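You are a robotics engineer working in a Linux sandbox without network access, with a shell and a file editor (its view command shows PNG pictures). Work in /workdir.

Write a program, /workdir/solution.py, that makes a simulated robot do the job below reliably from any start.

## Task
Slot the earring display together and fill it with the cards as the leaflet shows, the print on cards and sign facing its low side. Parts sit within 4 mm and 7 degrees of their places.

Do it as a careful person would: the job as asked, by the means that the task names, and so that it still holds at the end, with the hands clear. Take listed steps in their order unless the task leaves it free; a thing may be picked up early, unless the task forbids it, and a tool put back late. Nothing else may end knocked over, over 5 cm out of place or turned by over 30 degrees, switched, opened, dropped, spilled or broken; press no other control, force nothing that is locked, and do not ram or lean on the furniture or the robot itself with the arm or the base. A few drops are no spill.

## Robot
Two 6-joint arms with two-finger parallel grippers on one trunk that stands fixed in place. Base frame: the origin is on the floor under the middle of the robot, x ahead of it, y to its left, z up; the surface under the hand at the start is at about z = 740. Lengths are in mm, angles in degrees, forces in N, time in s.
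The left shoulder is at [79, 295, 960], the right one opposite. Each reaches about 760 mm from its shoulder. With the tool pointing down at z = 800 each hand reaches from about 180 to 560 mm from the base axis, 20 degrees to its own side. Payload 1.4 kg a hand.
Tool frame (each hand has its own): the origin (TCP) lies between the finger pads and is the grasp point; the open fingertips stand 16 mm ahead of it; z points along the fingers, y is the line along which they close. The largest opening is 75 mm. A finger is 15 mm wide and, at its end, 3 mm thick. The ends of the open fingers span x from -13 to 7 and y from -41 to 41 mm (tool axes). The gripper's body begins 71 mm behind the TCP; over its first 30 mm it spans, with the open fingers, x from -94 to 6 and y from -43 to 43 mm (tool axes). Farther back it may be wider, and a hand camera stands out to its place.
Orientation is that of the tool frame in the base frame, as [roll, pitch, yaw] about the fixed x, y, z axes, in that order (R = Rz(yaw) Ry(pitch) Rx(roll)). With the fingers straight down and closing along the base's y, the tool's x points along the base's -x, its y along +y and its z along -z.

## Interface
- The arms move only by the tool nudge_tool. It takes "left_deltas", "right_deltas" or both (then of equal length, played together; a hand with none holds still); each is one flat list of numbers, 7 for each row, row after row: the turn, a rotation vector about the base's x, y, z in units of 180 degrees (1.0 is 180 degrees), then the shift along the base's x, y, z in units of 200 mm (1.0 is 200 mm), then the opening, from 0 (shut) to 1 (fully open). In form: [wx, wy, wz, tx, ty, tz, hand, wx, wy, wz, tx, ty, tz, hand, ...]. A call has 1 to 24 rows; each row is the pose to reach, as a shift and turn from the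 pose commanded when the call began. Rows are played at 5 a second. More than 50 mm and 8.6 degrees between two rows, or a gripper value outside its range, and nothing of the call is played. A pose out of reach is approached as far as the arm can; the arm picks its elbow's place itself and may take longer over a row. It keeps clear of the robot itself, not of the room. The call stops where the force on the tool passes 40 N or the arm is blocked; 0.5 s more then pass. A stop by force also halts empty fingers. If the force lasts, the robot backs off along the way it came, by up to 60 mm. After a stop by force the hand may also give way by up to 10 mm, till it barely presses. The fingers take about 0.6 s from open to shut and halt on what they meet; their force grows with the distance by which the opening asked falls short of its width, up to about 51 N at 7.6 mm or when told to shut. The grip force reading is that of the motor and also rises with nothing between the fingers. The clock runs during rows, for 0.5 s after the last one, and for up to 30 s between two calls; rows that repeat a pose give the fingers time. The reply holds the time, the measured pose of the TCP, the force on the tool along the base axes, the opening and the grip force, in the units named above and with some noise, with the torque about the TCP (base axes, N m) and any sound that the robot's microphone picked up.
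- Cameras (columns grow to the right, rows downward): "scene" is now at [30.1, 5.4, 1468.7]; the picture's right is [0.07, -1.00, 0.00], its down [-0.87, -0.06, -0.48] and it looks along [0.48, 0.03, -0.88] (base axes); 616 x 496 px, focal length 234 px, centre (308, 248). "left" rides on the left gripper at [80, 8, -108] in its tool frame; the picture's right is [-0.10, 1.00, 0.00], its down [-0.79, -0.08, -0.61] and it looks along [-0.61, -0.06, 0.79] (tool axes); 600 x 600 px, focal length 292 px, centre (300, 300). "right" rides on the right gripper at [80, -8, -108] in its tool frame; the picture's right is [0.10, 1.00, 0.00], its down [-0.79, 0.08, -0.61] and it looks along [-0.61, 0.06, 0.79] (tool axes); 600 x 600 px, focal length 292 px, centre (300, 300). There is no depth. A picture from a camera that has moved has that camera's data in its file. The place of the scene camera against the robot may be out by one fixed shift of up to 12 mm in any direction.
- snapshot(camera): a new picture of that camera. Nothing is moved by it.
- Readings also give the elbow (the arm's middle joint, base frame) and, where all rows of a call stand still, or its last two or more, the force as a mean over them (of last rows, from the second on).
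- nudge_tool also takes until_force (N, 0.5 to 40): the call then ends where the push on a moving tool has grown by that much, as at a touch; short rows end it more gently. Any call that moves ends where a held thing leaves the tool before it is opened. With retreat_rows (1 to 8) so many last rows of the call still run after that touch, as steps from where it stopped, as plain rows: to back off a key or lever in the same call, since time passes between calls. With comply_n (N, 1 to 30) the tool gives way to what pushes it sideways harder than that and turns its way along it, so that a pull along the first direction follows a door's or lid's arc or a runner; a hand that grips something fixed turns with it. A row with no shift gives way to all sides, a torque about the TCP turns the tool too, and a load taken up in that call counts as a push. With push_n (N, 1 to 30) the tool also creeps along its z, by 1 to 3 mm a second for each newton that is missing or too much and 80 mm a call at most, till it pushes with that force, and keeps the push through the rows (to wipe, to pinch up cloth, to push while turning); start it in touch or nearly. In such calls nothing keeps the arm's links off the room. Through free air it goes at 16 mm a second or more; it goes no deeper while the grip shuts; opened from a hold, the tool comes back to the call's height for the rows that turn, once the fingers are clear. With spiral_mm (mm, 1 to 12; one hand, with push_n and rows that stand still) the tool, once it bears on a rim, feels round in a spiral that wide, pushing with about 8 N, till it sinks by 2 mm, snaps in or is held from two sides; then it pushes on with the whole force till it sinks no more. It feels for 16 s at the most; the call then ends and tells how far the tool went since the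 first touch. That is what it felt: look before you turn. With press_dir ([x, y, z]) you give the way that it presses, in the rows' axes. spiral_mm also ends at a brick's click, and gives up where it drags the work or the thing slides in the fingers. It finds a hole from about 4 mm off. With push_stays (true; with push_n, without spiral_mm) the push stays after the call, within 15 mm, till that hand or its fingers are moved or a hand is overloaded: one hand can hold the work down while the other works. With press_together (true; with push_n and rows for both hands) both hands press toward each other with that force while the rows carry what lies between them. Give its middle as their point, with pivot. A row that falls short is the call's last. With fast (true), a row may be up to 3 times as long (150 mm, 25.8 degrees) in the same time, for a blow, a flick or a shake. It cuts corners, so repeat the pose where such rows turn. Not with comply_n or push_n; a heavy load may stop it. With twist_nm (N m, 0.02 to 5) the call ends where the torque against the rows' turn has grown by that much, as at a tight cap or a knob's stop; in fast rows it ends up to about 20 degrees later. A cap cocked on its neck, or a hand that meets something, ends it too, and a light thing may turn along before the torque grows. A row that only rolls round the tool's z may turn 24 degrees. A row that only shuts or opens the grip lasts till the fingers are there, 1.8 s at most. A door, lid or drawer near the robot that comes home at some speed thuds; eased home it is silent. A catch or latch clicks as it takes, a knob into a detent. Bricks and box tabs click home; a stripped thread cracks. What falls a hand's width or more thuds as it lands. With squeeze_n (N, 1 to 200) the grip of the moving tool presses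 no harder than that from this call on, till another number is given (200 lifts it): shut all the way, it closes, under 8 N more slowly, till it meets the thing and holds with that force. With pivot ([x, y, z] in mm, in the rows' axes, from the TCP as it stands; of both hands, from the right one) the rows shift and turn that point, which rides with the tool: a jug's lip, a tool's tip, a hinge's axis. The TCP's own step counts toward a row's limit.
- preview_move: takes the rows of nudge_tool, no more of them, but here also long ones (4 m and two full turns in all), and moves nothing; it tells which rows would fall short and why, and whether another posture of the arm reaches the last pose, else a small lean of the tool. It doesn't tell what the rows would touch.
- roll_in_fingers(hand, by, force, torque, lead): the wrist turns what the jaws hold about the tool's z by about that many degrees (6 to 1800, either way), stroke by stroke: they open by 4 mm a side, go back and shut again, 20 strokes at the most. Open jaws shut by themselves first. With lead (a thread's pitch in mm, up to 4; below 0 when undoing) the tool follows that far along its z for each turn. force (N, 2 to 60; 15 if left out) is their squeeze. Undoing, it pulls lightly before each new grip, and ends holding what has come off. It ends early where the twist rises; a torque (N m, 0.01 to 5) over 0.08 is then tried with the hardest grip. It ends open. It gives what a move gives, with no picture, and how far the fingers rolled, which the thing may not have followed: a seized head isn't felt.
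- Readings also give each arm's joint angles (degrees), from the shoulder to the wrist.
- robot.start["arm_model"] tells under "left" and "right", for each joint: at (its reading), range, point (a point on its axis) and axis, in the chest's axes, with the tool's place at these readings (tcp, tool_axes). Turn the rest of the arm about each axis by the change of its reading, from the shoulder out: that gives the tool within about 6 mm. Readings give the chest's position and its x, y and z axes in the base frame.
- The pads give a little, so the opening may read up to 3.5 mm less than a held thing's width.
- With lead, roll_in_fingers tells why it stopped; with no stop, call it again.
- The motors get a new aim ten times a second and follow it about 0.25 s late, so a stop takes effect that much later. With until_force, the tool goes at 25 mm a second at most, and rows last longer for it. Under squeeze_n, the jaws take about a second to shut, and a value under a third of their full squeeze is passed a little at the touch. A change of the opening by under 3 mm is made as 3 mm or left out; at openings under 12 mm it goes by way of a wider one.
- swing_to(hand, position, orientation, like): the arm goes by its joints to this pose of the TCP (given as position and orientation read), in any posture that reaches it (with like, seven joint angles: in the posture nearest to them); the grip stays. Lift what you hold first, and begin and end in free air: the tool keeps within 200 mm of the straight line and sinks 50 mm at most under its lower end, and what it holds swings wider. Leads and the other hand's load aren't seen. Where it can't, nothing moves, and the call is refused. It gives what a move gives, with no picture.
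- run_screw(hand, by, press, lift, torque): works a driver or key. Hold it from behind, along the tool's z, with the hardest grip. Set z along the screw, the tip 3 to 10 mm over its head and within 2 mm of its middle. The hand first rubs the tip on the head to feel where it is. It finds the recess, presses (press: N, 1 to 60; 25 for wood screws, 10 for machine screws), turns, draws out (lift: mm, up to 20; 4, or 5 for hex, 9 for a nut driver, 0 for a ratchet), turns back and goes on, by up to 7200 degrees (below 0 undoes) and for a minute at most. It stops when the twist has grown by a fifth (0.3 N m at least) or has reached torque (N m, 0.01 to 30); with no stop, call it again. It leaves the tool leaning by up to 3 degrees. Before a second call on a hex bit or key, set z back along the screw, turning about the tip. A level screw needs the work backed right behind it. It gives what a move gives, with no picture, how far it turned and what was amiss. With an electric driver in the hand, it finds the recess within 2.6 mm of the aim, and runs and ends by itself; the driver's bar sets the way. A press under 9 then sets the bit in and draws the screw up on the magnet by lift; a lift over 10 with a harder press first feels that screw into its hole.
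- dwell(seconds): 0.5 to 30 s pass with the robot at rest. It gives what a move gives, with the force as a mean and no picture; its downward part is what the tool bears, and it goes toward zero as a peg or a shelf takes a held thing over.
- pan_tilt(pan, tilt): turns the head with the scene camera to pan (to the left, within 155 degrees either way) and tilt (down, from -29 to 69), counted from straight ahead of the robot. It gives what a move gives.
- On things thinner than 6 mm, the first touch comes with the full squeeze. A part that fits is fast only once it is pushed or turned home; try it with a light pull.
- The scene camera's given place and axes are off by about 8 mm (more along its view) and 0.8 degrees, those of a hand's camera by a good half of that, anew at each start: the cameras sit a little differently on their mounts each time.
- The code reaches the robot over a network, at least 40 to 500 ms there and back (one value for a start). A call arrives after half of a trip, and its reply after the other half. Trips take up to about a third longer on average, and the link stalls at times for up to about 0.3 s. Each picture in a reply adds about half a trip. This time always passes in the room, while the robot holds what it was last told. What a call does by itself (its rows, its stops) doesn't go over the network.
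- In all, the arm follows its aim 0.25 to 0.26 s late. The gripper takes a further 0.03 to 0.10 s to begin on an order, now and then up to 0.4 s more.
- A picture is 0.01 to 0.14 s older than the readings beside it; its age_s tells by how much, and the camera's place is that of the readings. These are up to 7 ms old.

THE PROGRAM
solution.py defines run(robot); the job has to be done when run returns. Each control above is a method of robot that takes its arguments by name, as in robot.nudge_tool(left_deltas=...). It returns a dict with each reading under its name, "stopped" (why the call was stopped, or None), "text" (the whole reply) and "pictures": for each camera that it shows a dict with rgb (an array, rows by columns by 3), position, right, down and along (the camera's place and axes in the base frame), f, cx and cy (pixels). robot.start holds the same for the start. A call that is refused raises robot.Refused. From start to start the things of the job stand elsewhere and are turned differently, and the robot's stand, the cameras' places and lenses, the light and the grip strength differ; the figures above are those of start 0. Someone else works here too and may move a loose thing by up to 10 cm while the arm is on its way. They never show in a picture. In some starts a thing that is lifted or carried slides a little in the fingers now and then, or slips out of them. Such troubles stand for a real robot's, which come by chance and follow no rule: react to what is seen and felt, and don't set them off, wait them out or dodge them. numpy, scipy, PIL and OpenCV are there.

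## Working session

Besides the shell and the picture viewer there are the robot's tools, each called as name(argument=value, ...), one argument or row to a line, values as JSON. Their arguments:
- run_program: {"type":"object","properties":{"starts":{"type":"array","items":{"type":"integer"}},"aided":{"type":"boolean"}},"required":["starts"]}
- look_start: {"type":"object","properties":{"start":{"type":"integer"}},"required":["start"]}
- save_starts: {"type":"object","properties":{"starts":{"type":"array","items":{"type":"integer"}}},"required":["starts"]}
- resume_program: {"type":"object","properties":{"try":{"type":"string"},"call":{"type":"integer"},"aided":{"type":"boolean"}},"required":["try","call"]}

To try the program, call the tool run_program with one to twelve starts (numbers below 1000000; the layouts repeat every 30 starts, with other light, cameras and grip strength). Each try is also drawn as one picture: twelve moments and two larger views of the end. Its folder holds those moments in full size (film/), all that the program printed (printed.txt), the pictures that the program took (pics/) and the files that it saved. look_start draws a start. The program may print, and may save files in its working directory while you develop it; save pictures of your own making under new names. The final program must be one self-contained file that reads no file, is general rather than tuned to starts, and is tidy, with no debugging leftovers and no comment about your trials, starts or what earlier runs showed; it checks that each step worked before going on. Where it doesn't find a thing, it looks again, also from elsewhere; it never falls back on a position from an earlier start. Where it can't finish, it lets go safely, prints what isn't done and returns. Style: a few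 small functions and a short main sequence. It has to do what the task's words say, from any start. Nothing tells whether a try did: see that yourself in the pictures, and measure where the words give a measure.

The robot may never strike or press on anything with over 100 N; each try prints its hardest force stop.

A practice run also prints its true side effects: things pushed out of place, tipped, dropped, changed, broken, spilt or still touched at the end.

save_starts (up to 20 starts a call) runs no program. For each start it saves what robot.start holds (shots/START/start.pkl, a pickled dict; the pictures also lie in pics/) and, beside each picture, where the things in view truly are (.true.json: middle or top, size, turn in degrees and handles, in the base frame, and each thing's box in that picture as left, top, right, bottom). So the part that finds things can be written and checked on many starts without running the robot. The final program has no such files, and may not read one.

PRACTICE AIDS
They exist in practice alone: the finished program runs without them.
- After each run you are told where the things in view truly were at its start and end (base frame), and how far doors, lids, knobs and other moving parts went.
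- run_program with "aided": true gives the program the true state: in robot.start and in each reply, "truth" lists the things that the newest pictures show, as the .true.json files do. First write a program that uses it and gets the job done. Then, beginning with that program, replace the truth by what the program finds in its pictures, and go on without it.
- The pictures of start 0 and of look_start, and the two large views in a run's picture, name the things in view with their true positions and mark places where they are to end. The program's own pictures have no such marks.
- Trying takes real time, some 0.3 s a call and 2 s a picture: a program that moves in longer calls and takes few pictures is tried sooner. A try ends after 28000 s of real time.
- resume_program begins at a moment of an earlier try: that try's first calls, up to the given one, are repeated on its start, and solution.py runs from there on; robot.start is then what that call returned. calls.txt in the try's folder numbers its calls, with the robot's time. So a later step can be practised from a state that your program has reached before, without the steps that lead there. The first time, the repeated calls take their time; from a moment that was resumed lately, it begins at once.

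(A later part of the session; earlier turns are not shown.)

```bash
cd /workdir && cat src/p1* src/p2*
```

```text
"""Slots the earring display together and fills it with its cards.

Every thing is a shape whose place is held in one Kalman filter, together with the errors of the
arms and cameras. Each picture corrects the filter where the shapes' edges are found in it.
Lengths are in mm, angles in degrees.
"""
import contextlib
import itertools
from collections import namedtuple

import cv2
import numpy as np
from numpy.linalg import inv, norm
from scipy.optimize import linear_sum_assignment
from scipy.spatial.transform import Rotation

RAD = np.pi / 180


class Trouble(Exception):
    """A step that could not be done."""


# ---------------------------------------------------------------- geometry

def pose(x=0.0, y=0.0, z=0.0, rx=0.0, ry=0.0, rz=0.0):
    """4 x 4 pose from a shift and a rotation vector."""
    M = np.eye(4)
    M[:3, :3] = cv2.Rodrigues(np.array([rx, ry, rz], float) * RAD)[0]
    M[:3, 3] = x, y, z
    return M


def unpose(M):
    return np.r_[M[:3, 3], cv2.Rodrigues(M[:3, :3])[0].ravel() / RAD]


def heading(M):
    return np.arctan2(M[1, 0], M[0, 0]) / RAD


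def raised(M, height):
    return pose(z=height) @ M


def level(M):
    """The pose without its lean."""
    return pose(*M[:3, 3], rz=heading(M))


def moved(M, points):
    return points @ M[:3, :3].T + M[:3, 3]


def unit(v):
    return v / np.maximum(norm(v, axis=-1, keepdims=True), 1e-9)


def adjoint(M):
    """Takes a small move in the axes of M to the same move in the axes of its parent."""
    A = np.zeros((6, 6))
    A[:3, :3] = A[3:, 3:] = M[:3, :3]
    A[:3, 3:] = np.cross(M[:3, 3], M[:3, :3].T).T * RAD
    return A


FACES = [(0, 1, 3, 2), (4, 6, 7, 5), (0, 4, 5, 1), (2, 3, 7, 6), (0, 2, 6, 4), (1, 5, 7, 3)]
NOTHING = np.zeros((0, 8, 3))


def block(xs, ys, zs):
    """A solid is the array of its eight corners."""
    return np.array(list(itertools.product(xs, ys, zs)), float)


def taper(low, high):
    """The solid between two rectangles (xs, ys, z)."""
    return np.array([(r[0][i], r[1][j], r[2]) for i in (0, 1) for j in (0, 1) for r in (low, high)], float)


def planes(solids):
    faces = solids[:, FACES]
    middle = faces.mean(2)
    normal = unit(np.cross(faces[:, :, 2] - faces[:, :, 0], faces[:, :, 3] - faces[:, :, 1]))
    normal *= np.sign((normal * (middle - solids.mean(1)[:, None])).sum(2))[..., None]
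    return normal, (normal * middle).sum(2)


def gap(these, those, enough=40.0):
    """A lower bound of the least distance between two sets of solids, below 0 where they overlap."""
    apart = np.maximum(these.min(1)[:, None] - those.max(1), those.min(1) - these.max(1)[:, None]).max(2)
    i, j = np.nonzero(apart < enough)
    best = apart[i, j]
    for solids, k, corners in ((these, i, those[j]), (those, j, these[i])):
        used, k = np.unique(k, return_inverse=True)
        normal, offset = planes(solids[used])
        best = np.maximum(best, ((normal[k] @ corners.transpose(0, 2, 1)).min(2) - offset[k]).max(1))
    return best.min(initial=enough)


def distance(these, those):
    """The least distance between two small sets of solids."""
    corners = (these[:, None, :, None] - those[None, :, None]).reshape(-1, 64, 3)
    near = corners.mean(1)
    for _ in range(80):
        step = corners[np.arange(len(near)), (corners @ near[..., None]).argmin(1)[:, 0]] - near
        near += step * np.clip(-(near * step).sum(1) / ((step * step).sum(1) + 1e-9), 0, 1)[:, None]
    return norm(near, axis=1).min()


def depths(eye, points, solids):
    """What share of the way to each point the eye sees before it meets a solid."""
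    normal, offset = planes(solids)
    room = (offset - 0.12 - normal @ eye)[..., None]
    rate = normal @ (points - eye).T + 1e-9
    enter = np.where(rate < 0, room / rate, 0).max(1, initial=0)
    leave = np.where(rate > 0, room / rate, 1).min(1, initial=1)
    return np.where(enter < leave, enter, 1).min(0, initial=1)


def hidden(eye, points, solids):
    return depths(eye, points, solids) < 1


def skin(solids):
    """Evenly spread points on the outside of solids, and at each the normal times the area that it stands for."""
    faces = solids[:, FACES].reshape(-1, 4, 3)
    runs = faces[:, (1, 3)] - faces[:, :1]
    lengths, rows = norm(runs, axis=2), []
    counts = np.ceil(lengths / np.sqrt(lengths.prod(1).sum() / 170)).astype(int)
    for corner, run, count, area in zip(faces[:, 0], runs, counts, planes(solids)[0].reshape(-1, 3) * lengths.prod(1)[:, None]):
        rows += [np.r_[corner + (np.add(k, 0.5) / count) @ run, area / count.prod()] for k in np.ndindex(*count)]
    points, areas = np.hsplit(np.array(rows), 2)
    outside = points + unit(areas)
    covered = ((outside[:, None] >= solids.min(1)) & (outside[:, None] <= solids.max(1))).all(2).any(1)
    return points[~covered], areas[~covered]


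# ---------------------------------------------------------------- shapes

class Shape:
    """Solids, and points on their edges with the edge's direction and its two faces' normals and widths."""

    def __init__(self, solids, edges):
        self.solids = np.array(solids)
        rows = []
        for number, (a, b, first, second, widths) in enumerate(edges):
            a, b = np.array(a, float), np.array(b, float)
            count = int(np.clip(norm(b - a) / 3, 1, 50))
            rows += [np.r_[a + (b - a) * (k + 0.5) / count, unit(b - a), first, second, widths, number]
                     for k in range(count)]
        rows = np.array(rows)
        self.points, self.along = rows[:, :3], rows[:, 3:6]
        self.normals, self.widths, self.edge = rows[:, 6:12].reshape(-1, 2, 3), rows[:, 12:14], rows[:, 14].astype(int)


def board(xs, tops, thickness, bottom=0.0):
    """A board standing in the x-z plane, whose top steps from each x to the next."""
    ys = (-thickness / 2, thickness / 2)
    steps = list(zip(xs, xs[1:], tops))
    outline = np.array([(xs[0], 0, bottom)] + [(x, 0, top) for a, b, top in steps for x in (a, b)] + [(xs[-1], 0, bottom)], float)
    runs = np.roll(outline, -1, 0) - outline
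    outward = unit(np.cross(runs, (0, 1, 0)))
    edges = []
    for k, (a, run) in enumerate(zip(outline, runs)):
        for y in ys:
            edges.append((a + (0, y, 0), a + run + (0, y, 0), (0, np.sign(y), 0), outward[k], (15, thickness)))
        if run @ outward[k - 1] < 0:
            edges.append((a + (0, ys[0], 0), a + (0, ys[1], 0), outward[k - 1], outward[k], (norm(runs[k - 1]), norm(run))))
    shape = Shape([block((a, b), ys, (bottom, top)) for a, b, top in steps], edges)
    shape.size = np.array([xs[-1] - xs[0], thickness, max(tops)])
    return shape


def slab(length, thickness, height, bottom=0.0):
    return board((-length / 2, length / 2), (height,), thickness, bottom)


def jaws(opening):
    """The fingers' solids in the tool frame."""
    tip, knee, root = ((-6.5, 5.5), (0, 2.8), 16), ((-30, 5.5), (0, 7.5), -11), ((-94, 6), (0, 27), -55)
    finger = np.array([taper(knee, tip), taper(root, knee)]) + (0, opening / 2, 0)
    return np.concatenate([finger, finger * (1, -1, 1)])


def fingers(opening):
    """The fingers, with the outline that their own camera sees."""
    outer = np.array([(5.1, 3.1, 14), (5.3, 7.5, -11.2), (5.6, 18.5, -38)]) + (0, opening / 2, 0)
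    inner = np.array([(-7.7, 0.1, 14), (-18.7, 0.2, 2.2), (-46.4, 1.85, -30)]) + (0, opening / 2, 0)
    edges = []
    for side, k in itertools.product((-1, 1), (0, 1)):
        edges.append((*outer[k:k + 2] * (1, side, 1), (1, 0, 0), (0, side, 0), (9, 9)))
        edges.append((*inner[k:k + 2] * (1, side, 1), (0, -side, 0), (-1, 0, 0), (40, 9)))
    return Shape(jaws(opening), edges)


BASE = slab(232, 160, 22, 2)
SIDE = board((-70, -61.3, -42.7, -30, -17.3, 1.3, 14, 26.7, 45.3, 54, 60.2, 63.8, 70),
             (36, 29, 36, 66, 59, 66, 96, 89, 96, 176, 162, 176), 6)
RAIL = slab(228, 18, 18)
CARD = slab(42, 1.5, 58)
SIGN = slab(216, 3, 44)
CARD_HOLDER = slab(194, 156, 16)
SIDE_HOLDER = slab(232, 144, 18.3)

# What tells a part from its turned self (a card's text, the sign's red line, a rail's slots):
# a line along it with a plain line on either side, the way they face, their least contrast, and the turns that look alike.
Mark = namedtuple("Mark", "lines normal least turns")


def mark(shape, xs, lines, normal, least, turns):
    middle = pose(z=shape.size[2] / 2)
    lines = np.array([[(x, y, z) for x in xs] for y, z in lines])
    return Mark(lines, np.array(normal), least, [middle @ turn @ inv(middle) for turn in turns])


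FLIPS = [pose(), pose(ry=180), pose(rx=180), pose(rz=180)]
MARKS = {CARD: mark(CARD, np.linspace(-15, 15, 61), [(-0.75, z) for z in (49.5, 43.5, 55)], (0, -1, 0), 0.18, FLIPS),
         SIGN: mark(SIGN, np.linspace(-80, 80, 61), [(-1.5, z) for z in (8.5, 4, 13.5)], (0, -1, 0), 0.35, FLIPS),
         RAIL: mark(RAIL, np.add.outer((-62, 0, 62), np.linspace(-18, 18, 20)).ravel(), [(y, 18) for y in (0, -6, 6)], (0, 0, 1),
                    0.4, [pose(rx=turn) for turn in (0, 90, -90, 180)])}


# ---------------------------------------------------------------- what is believed of places

class Belief:
    """Kalman filter over the errors of all places."""

    def __init__(self):
        self.x, self.P = np.zeros(0), np.zeros((0, 0))

    def add(self, sigma):
        index = np.arange(len(sigma)) + len(self.x)
        self.x, self.P = np.pad(self.x, (0, len(sigma))), np.pad(self.P, (0, len(sigma)))
        self.fade(index, 0, sigma)
        return index

    def fade(self, index, keep, sigma):
        """Keep a share of what is known of these errors, and add new doubt."""
        keep = keep * np.ones(len(index))
        self.x[index] *= keep
        self.P[index] *= keep[:, None]
        self.P[:, index] *= keep
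        self.P[index, index] += np.square(sigma)

    def between(self, a, b):
        """The pose of b as seen from a, and how it changes with the errors (in the axes of b)."""
        (A, Ja), (B, Jb) = a.place(), b.place()
        return inv(A) @ B, adjoint(inv(B)) @ (Jb - Ja)

    def spread(self, a, b):
        H = self.between(a, b)[1]
        return H @ self.P @ H.T

    def observe(self, a, b, seen, information, pull=0.0):
        """Take in that b was seen at this pose from a."""
        before = self.x.copy()
        for _ in range(3):
            now, H = self.between(a, b)
            gain = self.P @ H.T @ inv(information @ H @ self.P @ H.T + np.eye(6))
            self.x = before + gain @ (pull + information @ (unpose(inv(now) @ seen) + H @ (self.x - before)))
        self.P = self.P - gain @ information @ H @ self.P
        self.P = (self.P + self.P.T) / 2


class Frame:
    """A place, known roughly against its parent."""

    def __init__(self, belief, parent, local, sigma):
        self.belief, self.parent, self.local = belief, parent, local
        self.index = belief.add(sigma)

    def put(self, parent, local, sigma):
        self.parent, self.local = parent, local
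        self.belief.fade(self.index, 0, sigma)

    def doubt(self, sigma):
        self.belief.fade(self.index, 1, sigma)

    def turn(self, M):
        """Count the same place from other axes."""
        belief, A = self.belief, adjoint(inv(M))
        self.local = self.local @ M
        belief.x[self.index], belief.P[self.index] = A @ belief.x[self.index], A @ belief.P[self.index]
        belief.P[:, self.index] = belief.P[:, self.index] @ A.T

    @property
    def seat(self):
        return self.local @ pose(*self.belief.x[self.index])

    @property
    def pose(self):
        return self.parent.pose @ self.seat if self.parent else self.seat

    def place(self):
        M, J = self.parent.place() if self.parent else (np.eye(4), np.zeros((6, len(self.belief.x))))
        M = M @ self.seat
        J[:, self.index] = adjoint(M)
        return M, J


class Thing(Frame):
    def __init__(self, name, shape, colour, parent, local, sigma):
        super().__init__(parent.belief, parent, local, sigma)
        self.name, self.shape, self.colour = name, shape, colour

    @property
    def solids(self):
        return moved(self.pose, self.shape.solids)

    @property
    def bearer(self):
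        """The lowest of the things that it stands on, or itself."""
        return self.parent.bearer if isinstance(self.parent, Thing) else self


# ---------------------------------------------------------------- the arms' build

LINKS = np.array([(0, 0, 0), (20, 0, 0), (0, 0, 264), (-60, 0, 245), (0, 0, 74), (0, 0, 0)], float)
AXES = np.array([(0, 0, 1), (0, 1, 0), (0, 1, 0), (0, 1, 0), (-1, 0, 0), (0, 0, 1)], float)
TOOL = pose(44, 0, 166.3)
LOWEST, HIGHEST = np.array([(-120, -80, 28, -87, -87, -117), (120, 115, 168, 87, 87, 117)], float)
MASSES = ((1, 1.2, (0, 0, 130)), (2, 1.0, (-50, 0, 140)), (3, 0.4, (0, 0, 60)), (5, 0.8, (8, 0, 70)))
PALM = np.array([block((-94, 6), (-30, 30), (-65, -55)), block((-94, 6), (-46, 46), (-92, -65)),
                 block((-78, -10), (-34, 34), (-205, -92)), block((-10, 102), (-22, 22), (-140, -98))])
FOREARM = np.array([block((-100, 20), (-40, 40), (-30, 285))])
WRIST = np.array([block((-40, 40), (-42, 42), (-30, 110))])


def chain(shoulder, q):
    """The poses of the six joints and of the tool."""
    poses = [shoulder]
    for link, axis, angle in zip(LINKS, AXES, q):
        poses.append(poses[-1] @ pose(*link, *(axis * angle)))
    return poses[1:] + [poses[-1] @ TOOL]


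def angles(shoulder, tool):
    """The joint angles for a tool pose; out of reach, the elbow's goes on below its limit."""
    wrist = inv(shoulder) @ tool @ inv(TOOL)
    turn = np.arctan2(wrist[1, 3], wrist[0, 3]) / RAD
    wrist = pose(rz=-turn) @ wrist
    pitch, lean = np.arctan2(wrist[0, 2], wrist[2, 2]) % (2 * np.pi), np.arcsin(np.clip(wrist[1, 2], -1, 1))
    out, up = wrist[0, 3] - LINKS[1, 0] - LINKS[4, 2] * np.sin(pitch), wrist[2, 3] - LINKS[4, 2] * np.cos(pitch)
    upper, lower, reach = LINKS[2, 2], norm(LINKS[3]), np.hypot(out, up)
    bend = np.arccos(np.clip((reach ** 2 - upper ** 2 - lower ** 2) / (2 * upper * lower), -1, 1))
    lift = np.arctan2(out, up) - np.arctan2(lower * np.sin(bend), upper + lower * np.cos(bend))
    bend += np.arctan2(-LINKS[3, 0], LINKS[3, 2]) - max(reach - upper - lower, 0) * RAD
    roll = np.arctan2(wrist[1, 0], wrist[1, 1])
    return np.r_[turn, np.array([lift, bend, pitch - lift - bend, lean, roll]) / RAD]


def weight_torques(poses):
    torque = np.zeros(6)
    for joint, mass, centre in MASSES:
        for k in range(joint + 1):
            lever, axis = moved(poses[joint], np.array(centre)) - poses[k][:3, 3], poses[k][:3, :3] @ AXES[k]
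            torque[k] += mass * 0.0098 * (lever[0] * axis[1] - lever[1] * axis[0])
    return torque


def pose_read(reply, name):
    roll, pitch, yaw = reply[name + "_orientation"]
    return pose(*reply[name + "_position"], rz=yaw) @ pose(ry=pitch) @ pose(rx=roll)


def camera_read(picture):
    M = np.eye(4)
    M[:3] = np.c_[picture["right"], picture["down"], picture["along"], picture["position"]]
    return pose(*unpose(M))


class Linkage:
    """An arm as a place: where its tool truly is, given the joint readings."""
    OFFSET = (0.7, 1.0, 1.0, 2.5, 2.2, 2.5)
    SAG = (0.01, 0.1, 0.15, 0.6, 1.0, 0.5)
    SLACK = np.array([0.1, 0.1, 0.12, 0.2, 0.25, 0.25])

    def __init__(self, belief, name, start):
        self.belief, self.name = belief, name
        self.shoulder = pose(60, 300 if name == "left" else -300, 960)
        self.root = Frame(belief, None, self.shoulder, (12, 10, 6, 0.4, 0.6, 0.1))
        self.offset, self.sag, self.slack = belief.add(self.OFFSET), belief.add(self.SAG), belief.add(self.SLACK)
        tool, camera = pose_read(start, name), camera_read(start["pictures"][name])
        self.mount = inv(tool) @ camera
        self.mount[:3, 3] = 79.8, 7.8 if name == "left" else -7.8, -108
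        self.skew = pose(*(tool @ self.mount - camera)[:3, 3])
        self.camera = Frame(belief, self, self.mount, (4, 4, 6, 0.3, 0.3, 0.3))
        self.fingers = Thing("fingers", None, "black", self, np.eye(4), np.full(6, 0.03))
        self.q = np.zeros(6)
        self.read(tool, start[name + "_gripper_width"])

    def read(self, tool, opening=None):
        q = angles(self.shoulder, tool)
        keep = np.exp(-abs(q - self.q) / 6)
        self.belief.fade(self.slack, keep, self.SLACK * np.sqrt(1 - keep ** 2))
        self.q, self.torque = q, weight_torques(chain(self.shoulder, q))
        if opening is not None:
            self.opening, self.fingers.shape = opening, fingers(opening)

    def error(self, torque):
        x = self.belief.x
        return x[self.offset] + x[self.slack] + x[self.sag] * torque

    @property
    def true_q(self):
        return self.q + self.error(self.torque)

    @property
    def pose(self):
        return chain(self.root.pose, self.true_q)[-1]

    def place(self):
        root, J = self.root.place()
        poses = chain(root, self.true_q)
        twists = np.array([adjoint(M)[:, 3:] @ axis for M, axis in zip(poses, AXES)]).T
        J[:, self.offset] = J[:, self.slack] = twists
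        J[:, self.sag] = twists * self.torque
        return poses[-1], J

    def joints(self, tool):
        return angles(self.root.pose, tool)

    def tool(self, q):
        return chain(self.root.pose, q)[-1]

    def misreading(self, q):
        """Takes a place near the tool, as the robot reckons it at these true joint angles, to the true place."""
        return self.tool(q) @ inv(chain(self.shoulder, q - self.error(self.torque))[-1])

    def leeway(self, q):
        """How far these true joint angles are from the limits."""
        q = q - self.belief.x[self.offset]
        return min(((q - LOWEST) * (1, 1, 0.6, 1, 1, 1)).min(), (HIGHEST - q).min())

    def body(self, q, hand):
        """The solids of the arm at these true joint angles: the hand's, the palm's, the camera, the two links."""
        poses = chain(self.root.pose, q)
        return np.concatenate([moved(poses[6], hand), moved(poses[6], PALM), moved(poses[3], WRIST), moved(poses[2], FOREARM)])
```

```bash
cd /workdir && cat src/p3* src/p4*
```

```text
# ---------------------------------------------------------------- finding edges in pictures

# log(red / green), log(blue / green), and how far from these a colour may be
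COLOURS = {"wood": (0.25, -0.42, 0.25), "walnut": (0.25, -0.22, 0.25), "white": (0.08, -0.13, 0.18),
           "red": (1.0, -0.15, 0.55), "yellow": (0.22, -1.1, 0.5), "green": (-0.42, -0.65, 0.4),
           "blue": (-0.05, 0.15, 0.3), "black": (0.06, -0.1, 0.3), "table": (-0.12, -0.10, 0.16)}
CARD_COLOURS = ("red", "yellow", "green")


def likeness(rgb, colour):
    """From 0 to 1: how well pixels go with a colour, whatever the shade."""
    red, blue, room = COLOURS[colour]
    logs = np.log(np.maximum(rgb, 0) + 6)
    off = ((logs[..., 0] - logs[..., 1] - red) ** 2 + (logs[..., 2] - logs[..., 1] - blue) ** 2) / room ** 2
    like = 1 / (1 + off ** 2)
    if colour in ("black", "white"):
        bright = np.clip((rgb[..., 1] - 55) / 30, 0, 1)
        like *= bright if colour == "white" else 1 - bright
    return like


class Lens:
    def __init__(self, f=292.0, cx=300.0, cy=300.0):
        self.f, self.centre = f, np.array([cx, cy]) - 0.5

    def project(self, points):
        return points[..., :2] / np.maximum(points[..., 2:], 1) * self.f + self.centre


class View(Lens):
    """A picture with its camera."""

    def __init__(self, picture, camera):
        super().__init__(picture["f"], picture["cx"], picture["cy"])
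        self.camera, self.rgb = camera, cv2.GaussianBlur(picture["rgb"].astype(np.float32), (0, 0), 0.5)

    def at(self, pixels):
        pixels = pixels.astype(np.float32)
        return cv2.remap(self.rgb, pixels[..., 0], pixels[..., 1], cv2.INTER_LINEAR, borderMode=cv2.BORDER_REPLICATE)


class Outline:
    """The edge points of a shape that a view shows, and how a small move of the shape shifts them."""

    def __init__(self, view, shape, seen, solids):
        R, eye = seen[:3, :3], inv(seen)[:3, 3]
        points = moved(seen, shape.points)
        pixels = view.project(points)
        facing = ((eye - shape.points)[:, None] * shape.normals).sum(2) > 0
        rays = points / np.maximum(points[:, 2:], 1)
        line = np.cross(rays, shape.along @ R.T)
        line /= np.maximum(norm(line[:, :2], axis=1, keepdims=True), 1e-6)
        rate = line @ R * view.f / np.maximum(points[:, 2:], 1)
        faces = -(rate[:, None] * shape.normals[:, ::-1]).sum(2) * shape.widths
        outward = -np.sign(np.where(facing[:, 0], faces[:, 0], faces[:, 1]))[:, None]
        crease = facing.all(1)
        keep = (facing.any(1) & (points[:, 2] > 30) & (pixels > 4).all(1) & (pixels < 2 * view.centre - 4).all(1)
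                & ~(crease & (abs(faces).min(1) < 2.5)) & (norm(np.cross(unit(points), shape.along @ R.T), axis=1) > 0.15))
        if len(solids) and keep.any():
            keep[keep] = ~hidden(eye, shape.points[keep], solids)
        self.pixels, self.across, self.crease = pixels[keep], (line[:, :2] * outward)[keep], crease[keep]
        self.points, rate = shape.points[keep], (rate * outward)[keep]
        self.rates = np.c_[rate, np.cross(self.points, rate) * RAD]
        self.edge = shape.edge[keep]
        self.mates = np.bincount(self.edge, minlength=1)[self.edge]
        self.share = self.mates ** -0.5 / max((self.mates ** -0.5).sum(), 1e-9)

    def information(self, found=1.0):
        weight = found / (0.16 + 0.05 * self.mates)
        return weight, self.rates.T @ (self.rates * weight[:, None])

    def search(self, view, colour, reach):
        """For each point, the offsets and merits of the likeliest edges across it."""
        steps = np.arange(-reach - 3, reach + 3.1, 0.5)
        pixels = self.pixels[:, None] + steps[:, None] * self.across[:, None]
        along = (self.across[:, ::-1] * (-1, 1))[:, None]
        rgb = (view.at(pixels - along) + view.at(pixels) + view.at(pixels + along)) / 3
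        slope = norm(rgb[:, 6:-4] - rgb[:, 4:-6], axis=2)
        like = likeness(rgb, colour)
        inner, outer = np.maximum(like[:, 2:-10], like[:, :-12]), like[:, 10:-2]
        left, peak, right = slope[:, :-2], slope[:, 1:-1], slope[:, 2:]
        inner, outer = inner[:, :peak.shape[1]], outer[:, :peak.shape[1]]
        contrast = (peak / (rgb[:, 6:-6].mean(2) + 30)) ** 2
        merit = contrast / (contrast + 0.07 ** 2) * ((peak > left) & (peak >= right))
        merit *= 0.1 + 0.9 * inner * np.where(self.crease[:, None], outer, 1 - 0.3 * outer)
        offsets = steps[6:-6] + 0.25 * (left - right) / np.minimum(left - 2 * peak + right, -1e-6)
        best = np.argsort(-merit, axis=1)[:, :2 + int(reach // 8)]
        return np.take_along_axis(offsets, best, 1), np.take_along_axis(merit, best, 1)


def align(outline, offsets, merits, root, prior, reach):
    """The moves (as root @ z, z near prior) that lay most of an outline on found edges, the best first."""
    A = outline.rates @ root
    blur = max(reach / 8, 0.6)

    def agreement(z, width):
        return merits / (1 + ((offsets - (z @ A.T)[..., None]) / width) ** 2) ** 2

    def worth(z, width):
        return 60 * agreement(z, width).max(2) @ outline.share - 0.5 * ((z - prior) ** 2).sum(1)

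    z = np.zeros((1, 6))
    if reach > 3:
        tried = prior + 1.3 * np.random.default_rng(0).normal(size=(int(40 * reach), 6))
        z = np.r_[z, tried[np.argsort(-worth(tried, 2 * blur))[:int(6 + reach ** 2 / 40)]]]
    for width in np.geomspace(1.3 * blur + 0.4, 1, 10):
        found = agreement(z, width)
        target = (found ** 2 * offsets).sum(2) / ((found ** 2).sum(2) + 1e-12)
        weight = outline.information()[0] * found.max(2) / width ** 2
        z = np.linalg.solve(A.T @ (weight[..., None] * A) + np.eye(6), ((weight * target) @ A + prior)[..., None])[..., 0]
    found, chosen = agreement(z, 1.5).max(2), []
    for k in np.argsort(-worth(z, 1)):
        if len(chosen) < 1 + reach // 12 and all(abs(A @ (z[k] - z[other])).max() > 3 for other in chosen):
            chosen.append(k)
    return [(z[k], found[k], target[k]) for k in chosen]


Match = namedtuple("Match", "quality surprise seen information pull")


def match(view, thing, solids, loose=0.0):
    """The best place for a thing's outline near where it is believed to be, or None if it is not in view."""
    root = np.linalg.cholesky(thing.belief.spread(view.camera, thing) + np.diag(np.square(loose) + np.full(6, 1e-6)))

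    def refine(seen, total, limit):
        outline = Outline(view, thing.shape, seen, solids)
        if len(outline.pixels) >= 6:
            reach = np.clip(np.ceil(3 * norm(outline.rates @ root, axis=1).max() + 1), 3, limit)
            for z, found, target in align(outline, *outline.search(view, thing.colour, reach), root, -total, reach):
                if limit > 3:
                    yield from refine(seen @ pose(*(root @ z)), total + z, 20 if reach > 40 else 6 if reach > 6 else 3)
                else:
                    weight, information = outline.information(found)
                    yield Match(found @ outline.share, (total + z) @ (total + z), seen, information, outline.rates.T @ (weight * target))
    matches = refine(thing.belief.between(view.camera, thing)[0], np.zeros(6), 100)
    return max(matches, key=lambda m: 120 * m.quality - m.surprise, default=None)


def fit(view, thing, solids, least=0.3, loose=None):
    """Correct the belief by a thing's outline, and give the share of it that was found.

    Where that is poor, or where a hand holds the thing, it may have shifted by about loose.
    """
    solids = moved(inv(thing.pose), solids)
    best = match(view, thing, solids)
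    if best is None:
        return None
    if loose is not None and (best.quality < 0.6 or best.surprise > 25 or isinstance(thing.parent, Linkage)):
        wider = match(view, thing, solids, loose)
        if wider and wider.quality > 0.45 and 120 * (wider.quality - best.quality) - wider.surprise + best.surprise > 16:
            thing.doubt(loose)
            best = wider
    if best.quality < least or best.surprise > 50:
        return 0.0
    thing.belief.observe(view.camera, thing, best.seen, best.information, best.pull)
    return best.quality


def contrast(view, lines, solids):
    """How plainly the first of three lines differs from the other two; None if they are out of sight."""
    pixels = view.project(moved(inv(view.camera.pose), lines))
    covered = hidden(view.camera.pose[:3, 3], lines.reshape(-1, 3), solids).reshape(3, -1)
    along, across = unit(pixels[0, -1] - pixels[0, 0]), pixels[1] - pixels[2]
    seen = ((abs(pixels - view.centre) < view.centre).all(2) & ~covered).all(0) & (abs(across @ (along[1], -along[0])) > 6)
    if seen.mean() < 0.25:
        return None
    logs = np.log(view.at(pixels)[:, seen].mean(1) + 6)
    return norm(logs[1:] - logs[0], axis=1).min()


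# ---------------------------------------------------------------- finding things on the table

TABLE_Z = 740.0
CELL = 3.0
CORNER = np.array([90.0, -750.0])
CELLS = np.dstack(np.mgrid[:300, :500]) * CELL + CORNER


def cell_of(points):
    index = np.clip(np.round((points[..., :2] - CORNER) / CELL).astype(int), 0, np.array(CELLS.shape[:2]) - 1)
    return index[..., 0], index[..., 1]


def grown(mask, size):
    cells = 2 * int(abs(size) / CELL) + 1
    disc = cv2.getStructuringElement(cv2.MORPH_ELLIPSE, (cells, cells))
    return (cv2.dilate if size > 0 else cv2.erode)(mask.astype(np.float32), disc)


def uncovered(view, solids):
    """The pixels that none of the solids covers."""
    mask = np.ones(view.rgb.shape[:2], np.uint8)
    for corners in moved(inv(view.camera.pose), solids):
        if corners[:, 2].min() > 5:
            cv2.fillConvexPoly(mask, cv2.convexHull(view.project(corners).round().astype(np.int32)), 0)
    return mask


def from_above(view, height, solids):
    """The picture laid on a level over the table, and the cells that the solids leave in sight."""
    points = moved(inv(view.camera.pose), np.dstack([CELLS, np.full(CELLS.shape[:2], TABLE_Z + height)]))
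    pixels = view.project(points).astype(np.float32)
    sight = cv2.remap(uncovered(view, solids), pixels[..., 0], pixels[..., 1], cv2.INTER_NEAREST)
    return view.at(pixels), (sight > 0) & (points[..., 2] > 50)


def bare(rgb, sight):
    """The cells that show the bare table, and the table's usual brightness."""
    logs = np.log(cv2.blur(rgb, (2, 2)) + 6)
    looks = logs - logs[..., 1:2] * (1, 0, 1)
    weight = sight * likeness(rgb, "table") * (norm(CELLS - (430, 0), axis=2) < 400)
    usual = np.median(looks[weight >= 0.6 * weight.max()], 0)
    return (abs(looks - usual) < (0.07, 0.45, 0.1)).all(2), np.exp(usual[1]) - 6


def candidates(view, thing, solids, count=5):
    """The likeliest places on the table of a block of this thing's size and colour."""
    length, width, height = thing.shape.size
    rgb, sight = from_above(view, height, solids)
    table, brightness = bare(rgb, sight)
    shade = rgb[..., 1] / brightness
    like = likeness(rgb, thing.colour) * np.clip((0.9 - shade if thing.colour == "walnut" else shade - 0.45) / 0.25, 0, 1)
    signed = (np.where(table, -1, like) * sight).astype(np.float32)
    reach = int(np.hypot(length, width) / 2 / CELL) + 8
    offsets = np.dstack(np.mgrid[-reach:reach + 1, -reach:reach + 1]) * CELL
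    yaws, scores = np.arange(0, 180, 3), []
    for yaw in yaws:
        outside = (abs(offsets @ pose(rz=yaw)[:2, :2]) - (length / 2, width / 2)).max(2)
        inside, ring = (outside < -1) & (outside > -30), (outside > 4) & (outside < 16)
        kernel = (inside / inside.sum() - ring / ring.sum()).astype(np.float32)
        scores.append(cv2.filter2D(signed, -1, kernel, borderType=cv2.BORDER_CONSTANT))
    best, turn, places = np.max(scores, 0), np.argmax(scores, 0), []
    for _ in range(count):
        at = np.unravel_index(best.argmax(), best.shape)
        if best[at] > 0.5:
            places.append((best[at], pose(*CELLS[at], rz=yaws[turn[at]])))
        best[norm(CELLS - CELLS[at], axis=2) < 0.5 * width + 15] = 0
    return places


def lay_of_land(view, known):
    """Where the table is free to lay things on, and how high unknown things may stand on it and beside it."""
    rgb, sight = from_above(view, 0, known)
    free = np.maximum(grown(grown(bare(rgb, sight)[0], -4), 4), grown(~sight & (abs(CELLS[..., 1]) < 650), 7))
    labels, stats = cv2.connectedComponentsWithStats(grown(grown(free, 13), -13).astype(np.uint8))[1:3]
    free = labels == 1 + stats[1:, cv2.CC_STAT_AREA].argmax()
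    eye = view.camera.pose[:3, 3]
    standing, heights = ~free, np.zeros(free.shape)
    for height in range(20, 301, 20):
        heights[standing] = height
        standing = standing & ~free[cell_of(eye[:2] + (CELLS - eye[:2]) / (1 - height / (eye[2] - TABLE_Z)))]
    broad = grown(grown(free, -25), 25) > 0
    front = np.percentile(CELLS[broad.argmax(0), 0, 0][broad.any(0)], 50)
    middle = CELLS[..., 1][broad & (CELLS[..., 0] < front + 150)]
    beside = np.maximum(middle.min() - CELLS[..., 1], CELLS[..., 1] - middle.max())
    heights = np.where(beside > -50, np.minimum(heights, np.clip(1.5 * beside - 50, 30, 220)), heights)
    heights = np.minimum(heights, np.maximum(0.5 * CELLS[..., 0], 200))
    heights[CELLS[..., 0] < front + 45] = 0
    return free, TABLE_Z + grown(heights, 7)


# ---------------------------------------------------------------- finding a part that has fallen

class Clue:
    """Where a picture shows a part's colour that no known thing of that colour accounts for, and how far it sees there."""

    def __init__(self, view, colour, solids, alike):
        self.lens, self.camera = view, view.camera.pose
        rival = np.max([likeness(view.rgb, other) for other in ("table", "wood", "walnut") if other != colour], 0)
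        signed = np.tanh(4 * (likeness(view.rgb, colour) - np.maximum(rival, 0.35)))
        if colour in CARD_COLOURS:
            signed = np.maximum(signed, 1.3 * likeness(view.rgb, "white") - 1)
        self.signed = np.pad((signed * cv2.erode(uncovered(view, alike), np.ones((3, 3))))[1:-1, 1:-1], 1)
        rows, columns = np.mgrid[2:signed.shape[0]:4, 2:signed.shape[1]:4]
        ends = self.camera[:3, 3] + 1500 * self.rays(rows, columns)
        solids = np.concatenate([solids, [block((-999, 2000), (-2000, 2000), (0, TABLE_Z))]])
        self.depth = 1500 * np.array([depths(self.camera[:3, 3], row, solids) for row in ends])

    def rays(self, rows, columns):
        flat = (np.stack([columns, rows], -1) - self.lens.centre) / self.lens.f
        return np.concatenate([flat, np.ones_like(flat[..., :1])], -1) @ self.camera[:3, :3].T

    def spots(self, random, count):
        """Random points over the table that the picture shows in the colour."""
        rows, columns = np.nonzero(self.signed > 0.5)
        chosen = random.integers(max(len(rows), 1), size=count * (len(rows) > 0))
        rows, columns = rows[chosen], columns[chosen]
        rays = self.rays(rows, columns)
        nearer = random.exponential(25, len(rows)) * random.integers(2, size=len(rows))
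        return self.camera[:3, 3] + rays * (self.depth[rows // 4, columns // 4] - nearer)[:, None]

    def merit(self, places, points, areas, near):
        """For each place of a skin, the area near a point that it would account for, less that which it would belie."""
        seen = inv(self.camera) @ places
        points = points @ seen[:, :3, :3].transpose(0, 2, 1) + seen[:, None, :3, 3]
        depth = np.maximum(points[..., 2], 30)
        size = np.maximum(-(areas @ seen[:, :3, :3].transpose(0, 2, 1) * points).sum(2), 0) / depth ** 3
        columns, rows = np.clip(self.lens.project(points).round(), 0, np.array(self.signed.shape[::-1]) - 1).astype(int).T
        shown = depth < self.depth[rows // 4, columns // 4].T + 10
        return (self.signed[rows, columns].T * shown * size).sum(1) * max(moved(inv(self.camera), near)[2], 100) ** 2


def likeliest(clues, shape, allowed, random):
    """The place of a shape that goes best with the clues, among those whose middles are allowed; or None."""
    points, areas = skin(shape.solids)
    middle = points.mean(0)
    spots = np.concatenate([clue.spots(random, 20000) for clue in clues])
    spots = random.permutation(spots[allowed(spots)])[:4000]
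    if len(spots) < 10:
        return None

    def poses(turns, shifts):
        M = np.tile(np.eye(4), (len(shifts), 1, 1))
        M[:, :3, :3], M[:, :3, 3] = turns.as_matrix(), shifts
        return M

    def merit(places):
        middles = (places @ np.r_[middle, 1])[:, :3]
        sunk = np.maximum(TABLE_Z - 2 - (places[:, 2, :3] @ points.T).min(1) - places[:, 2, 3], 0)
        return (sum(clue.merit(places, points, areas, near) for clue in clues) - 30 * sunk) * allowed(middles)
    near = np.median(spots, 0)
    turns = random.uniform(-180, 180, (len(spots), 3))
    turns[::2, :2] = random.choice((-90, 0, 90), len(turns[::2]))[:, None] * (1, 0)
    turns = Rotation.from_euler("xyz", turns, degrees=True)
    places = poses(turns, spots - turns.apply(random.choice(points, len(spots))))
    places = places[np.argsort(-merit(places))]
    for count, size in zip(np.geomspace(60, 4, 30).astype(int), np.geomspace(shape.size.max() / 4, 1, 30)):
        steps = random.normal(0, size, (count * 20, 6)) * random.integers(2, size=(count * 20, 6))
        steps[::20] = 0
        radii = norm(np.cross(points[:, None] - middle, np.eye(3)), axis=2).max(0)
        turns = Rotation.from_rotvec(steps[:, 3:] / radii)
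        tried = places[:count].repeat(20, 0) @ poses(turns, steps[:, :3] + middle - turns.apply(middle))
        merits = merit(tried).reshape(count, 20)
        places = tried.reshape(count, 20, 4, 4)[np.arange(count), merits.argmax(1)][np.argsort(-merits.max(1))]
    return places[0] if merits.max() > 0 else None


# ---------------------------------------------------------------- moving an arm

SHUT = 0.3


class Stopped(Trouble):
    """A move that the robot ended early."""


class Arm(Linkage):
    """Moves are given as true joint angles; the aim leads each joint by what its friction holds back."""
    FRICTION = np.array([0.08, 0.6, 0.25, 0.2, 0.15, 0.17])
    STIFFNESS = np.array([80, 80, 80, 10, 10, 10]) * RAD

    def __init__(self, robot, belief, name):
        super().__init__(belief, name, robot.start)
        self.robot, self.held, self.asked, self.claim = robot, None, 75.0, NOTHING
        self.aim, self.bias = self.q.copy(), np.zeros(6)
        self.rest = np.array([55 * np.sign(self.shoulder[1, 3]), -8, 98, 72, 0, 0])

    @property
    def hand(self):
        """The solids that ride on the tool."""
        solids = jaws(self.opening)
        return np.concatenate([solids, moved(self.held.seat, self.held.shape.solids)]) if self.held else solids

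    @property
    def solids(self):
        return self.body(self.true_q, self.hand)

    def play(self, aims, **options):
        for first in range(0, len(aims), 24):
            start, rows = chain(self.shoulder, self.aim)[-1], []
            for self.aim in np.clip(aims[first:first + 24], LOWEST - (0, 0, 7, 0, 0, 0), HIGHEST):
                tool = chain(self.shoulder, self.aim)[-1]
                rows += [*unpose(tool @ inv(start))[3:] / 180, *(tool - start)[:3, 3] / 200, self.asked / 75]
            reply = self.robot.nudge_tool(**{self.name + "_deltas": [float(v) for v in rows]}, **options)
            self.read(pose_read(reply, self.name), reply[self.name + "_gripper_width"])
            self.force = np.array(reply[self.name + "_force"])
            if reply["stopped"]:
                self.aim = self.q + self.bias
                raise Stopped(f"the {self.name} arm was stopped: {reply['stopped']}")
            if self.held and self.opening < SHUT:
                raise Stopped(f"the {self.held.name} has slipped out")

    def steps(self, a, b, size):
        """Joint angles from a to b, so close that no part of the hand goes much farther than size between two."""
        turn = abs(b - a)[[0, 4, 5]].sum() + abs((b - a)[1:4].sum())
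        count = int(max(norm((b - a) * (9, 8, 6, 5, 4, 3)) / size, turn / 8)) + 1
        return [a + (b - a) * (k + 1) / count for k in range(count)]

    def aim_for(self, q):
        return q - self.error(weight_torques(chain(self.shoulder, q))) + self.bias

    def learn(self, short):
        """Lead the joints by what they fell short, as far as that shows at the tool."""
        poses = chain(self.shoulder, self.q)
        effect = np.array([adjoint(inv(poses[-1]) @ M)[:, 3:] @ axis for M, axis in zip(poses, AXES)]) * (1, 1, 1, 3, 3, 3)
        self.bias = np.clip(self.bias + np.linalg.solve(effect @ effect.T + 4 * np.eye(6), effect @ effect.T @ short), -1.5, 1.5)

    def follow(self, way, pace=27.0):
        """Go through these true joint angles in free air."""
        aims, last, lead = [], self.aim, np.clip(self.aim - self.q - self.bias, -self.FRICTION, self.FRICTION)
        for before, q in zip([self.true_q] + way, way):
            lead = np.clip(lead + 8 * (q - before), -self.FRICTION, self.FRICTION)
            aim = self.aim_for(q) + lead
            aims += self.steps(last, aim, pace)
            last = aim
        if len(aims) > 2:
            aims.insert(-1, (aims[-2] + 2 * aims[-1]) / 3)
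        self.play(aims + [last])
        if norm((self.tool(way[-1]) - self.pose)[:3, 3]) > 25:
            self.aim, self.bias = self.q.copy(), np.zeros(6)
            raise Stopped(f"the {self.name} arm fell short")
        self.learn(0.5 * (way[-1] - self.true_q))

    def alight(self, tool, up):
        """Come down to a tool pose with every joint arriving from a fixed side, so that its friction repeats."""
        goal = self.joints(tool)
        down = goal - self.joints(pose(*6 * unit(np.array(up))) @ tool)
        sense = np.where(down < -0.02, -1, 1)
        aim = self.aim_for(goal) + sense * self.FRICTION
        back = aim - down - sense * (2 * self.FRICTION + 0.25)
        self.play(self.steps(self.aim, back, 16) + [back, aim - down, aim - down / 2, aim, aim])
        self.learn(0.85 * (goal - self.true_q))

    def hover(self, goal, grip, tolerance, span=0.0, up=(0, 0, 1)):
        """Bring what is or will be in a grip, out to a span along it, to a pose from which it can sink straight down."""
        for attempt in range(8):
            self.alight(goal @ grip, up)
            off = abs(unpose(inv(goal) @ self.pose @ inv(grip)))
            off[1] += off[5] * RAD * span
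            if (off < np.multiply(tolerance, 1 + attempt / 8)).all():
                return True
        return False

    def pull(self, tool, pace=12.0):
        """Move the aim on by what the tool lacks of a pose, however far it trails."""
        aim = self.aim + self.joints(tool) - self.true_q
        self.play(self.steps(self.aim, aim, pace))

    def press(self, *pushes, sink=0.0):
        """Push with forces on points, each on top of those before it, as from a place that lies deeper by sink."""
        poses, lead, aims = chain(self.root.pose, self.true_q), np.zeros(6), [self.aim]
        slack = self.q + self.bias + self.joints(raised(self.pose, -sink)) - self.true_q
        for point, force in pushes:
            torque = np.array([np.cross(point - M[:3, 3], force) @ M[:3, :3] @ axis for M, axis in zip(poses, AXES)])
            lead = lead + torque / 1000 / self.STIFFNESS
            aims += self.steps(aims[-1], slack + lead + np.clip(lead, -self.FRICTION, self.FRICTION), 12)
        self.play(aims[1:] + aims[-1:])
        self.belief.fade(self.slack, 1, self.SLACK / 2)

    def relax(self):
        """Stop pressing on whatever the hand touches."""
        self.play(self.steps(self.aim, self.q + self.bias, 12))

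    def grip(self, opening, force=200):
        self.asked = opening
        self.play([self.aim] * (3 if force > 50 else 12), squeeze_n=force)
```

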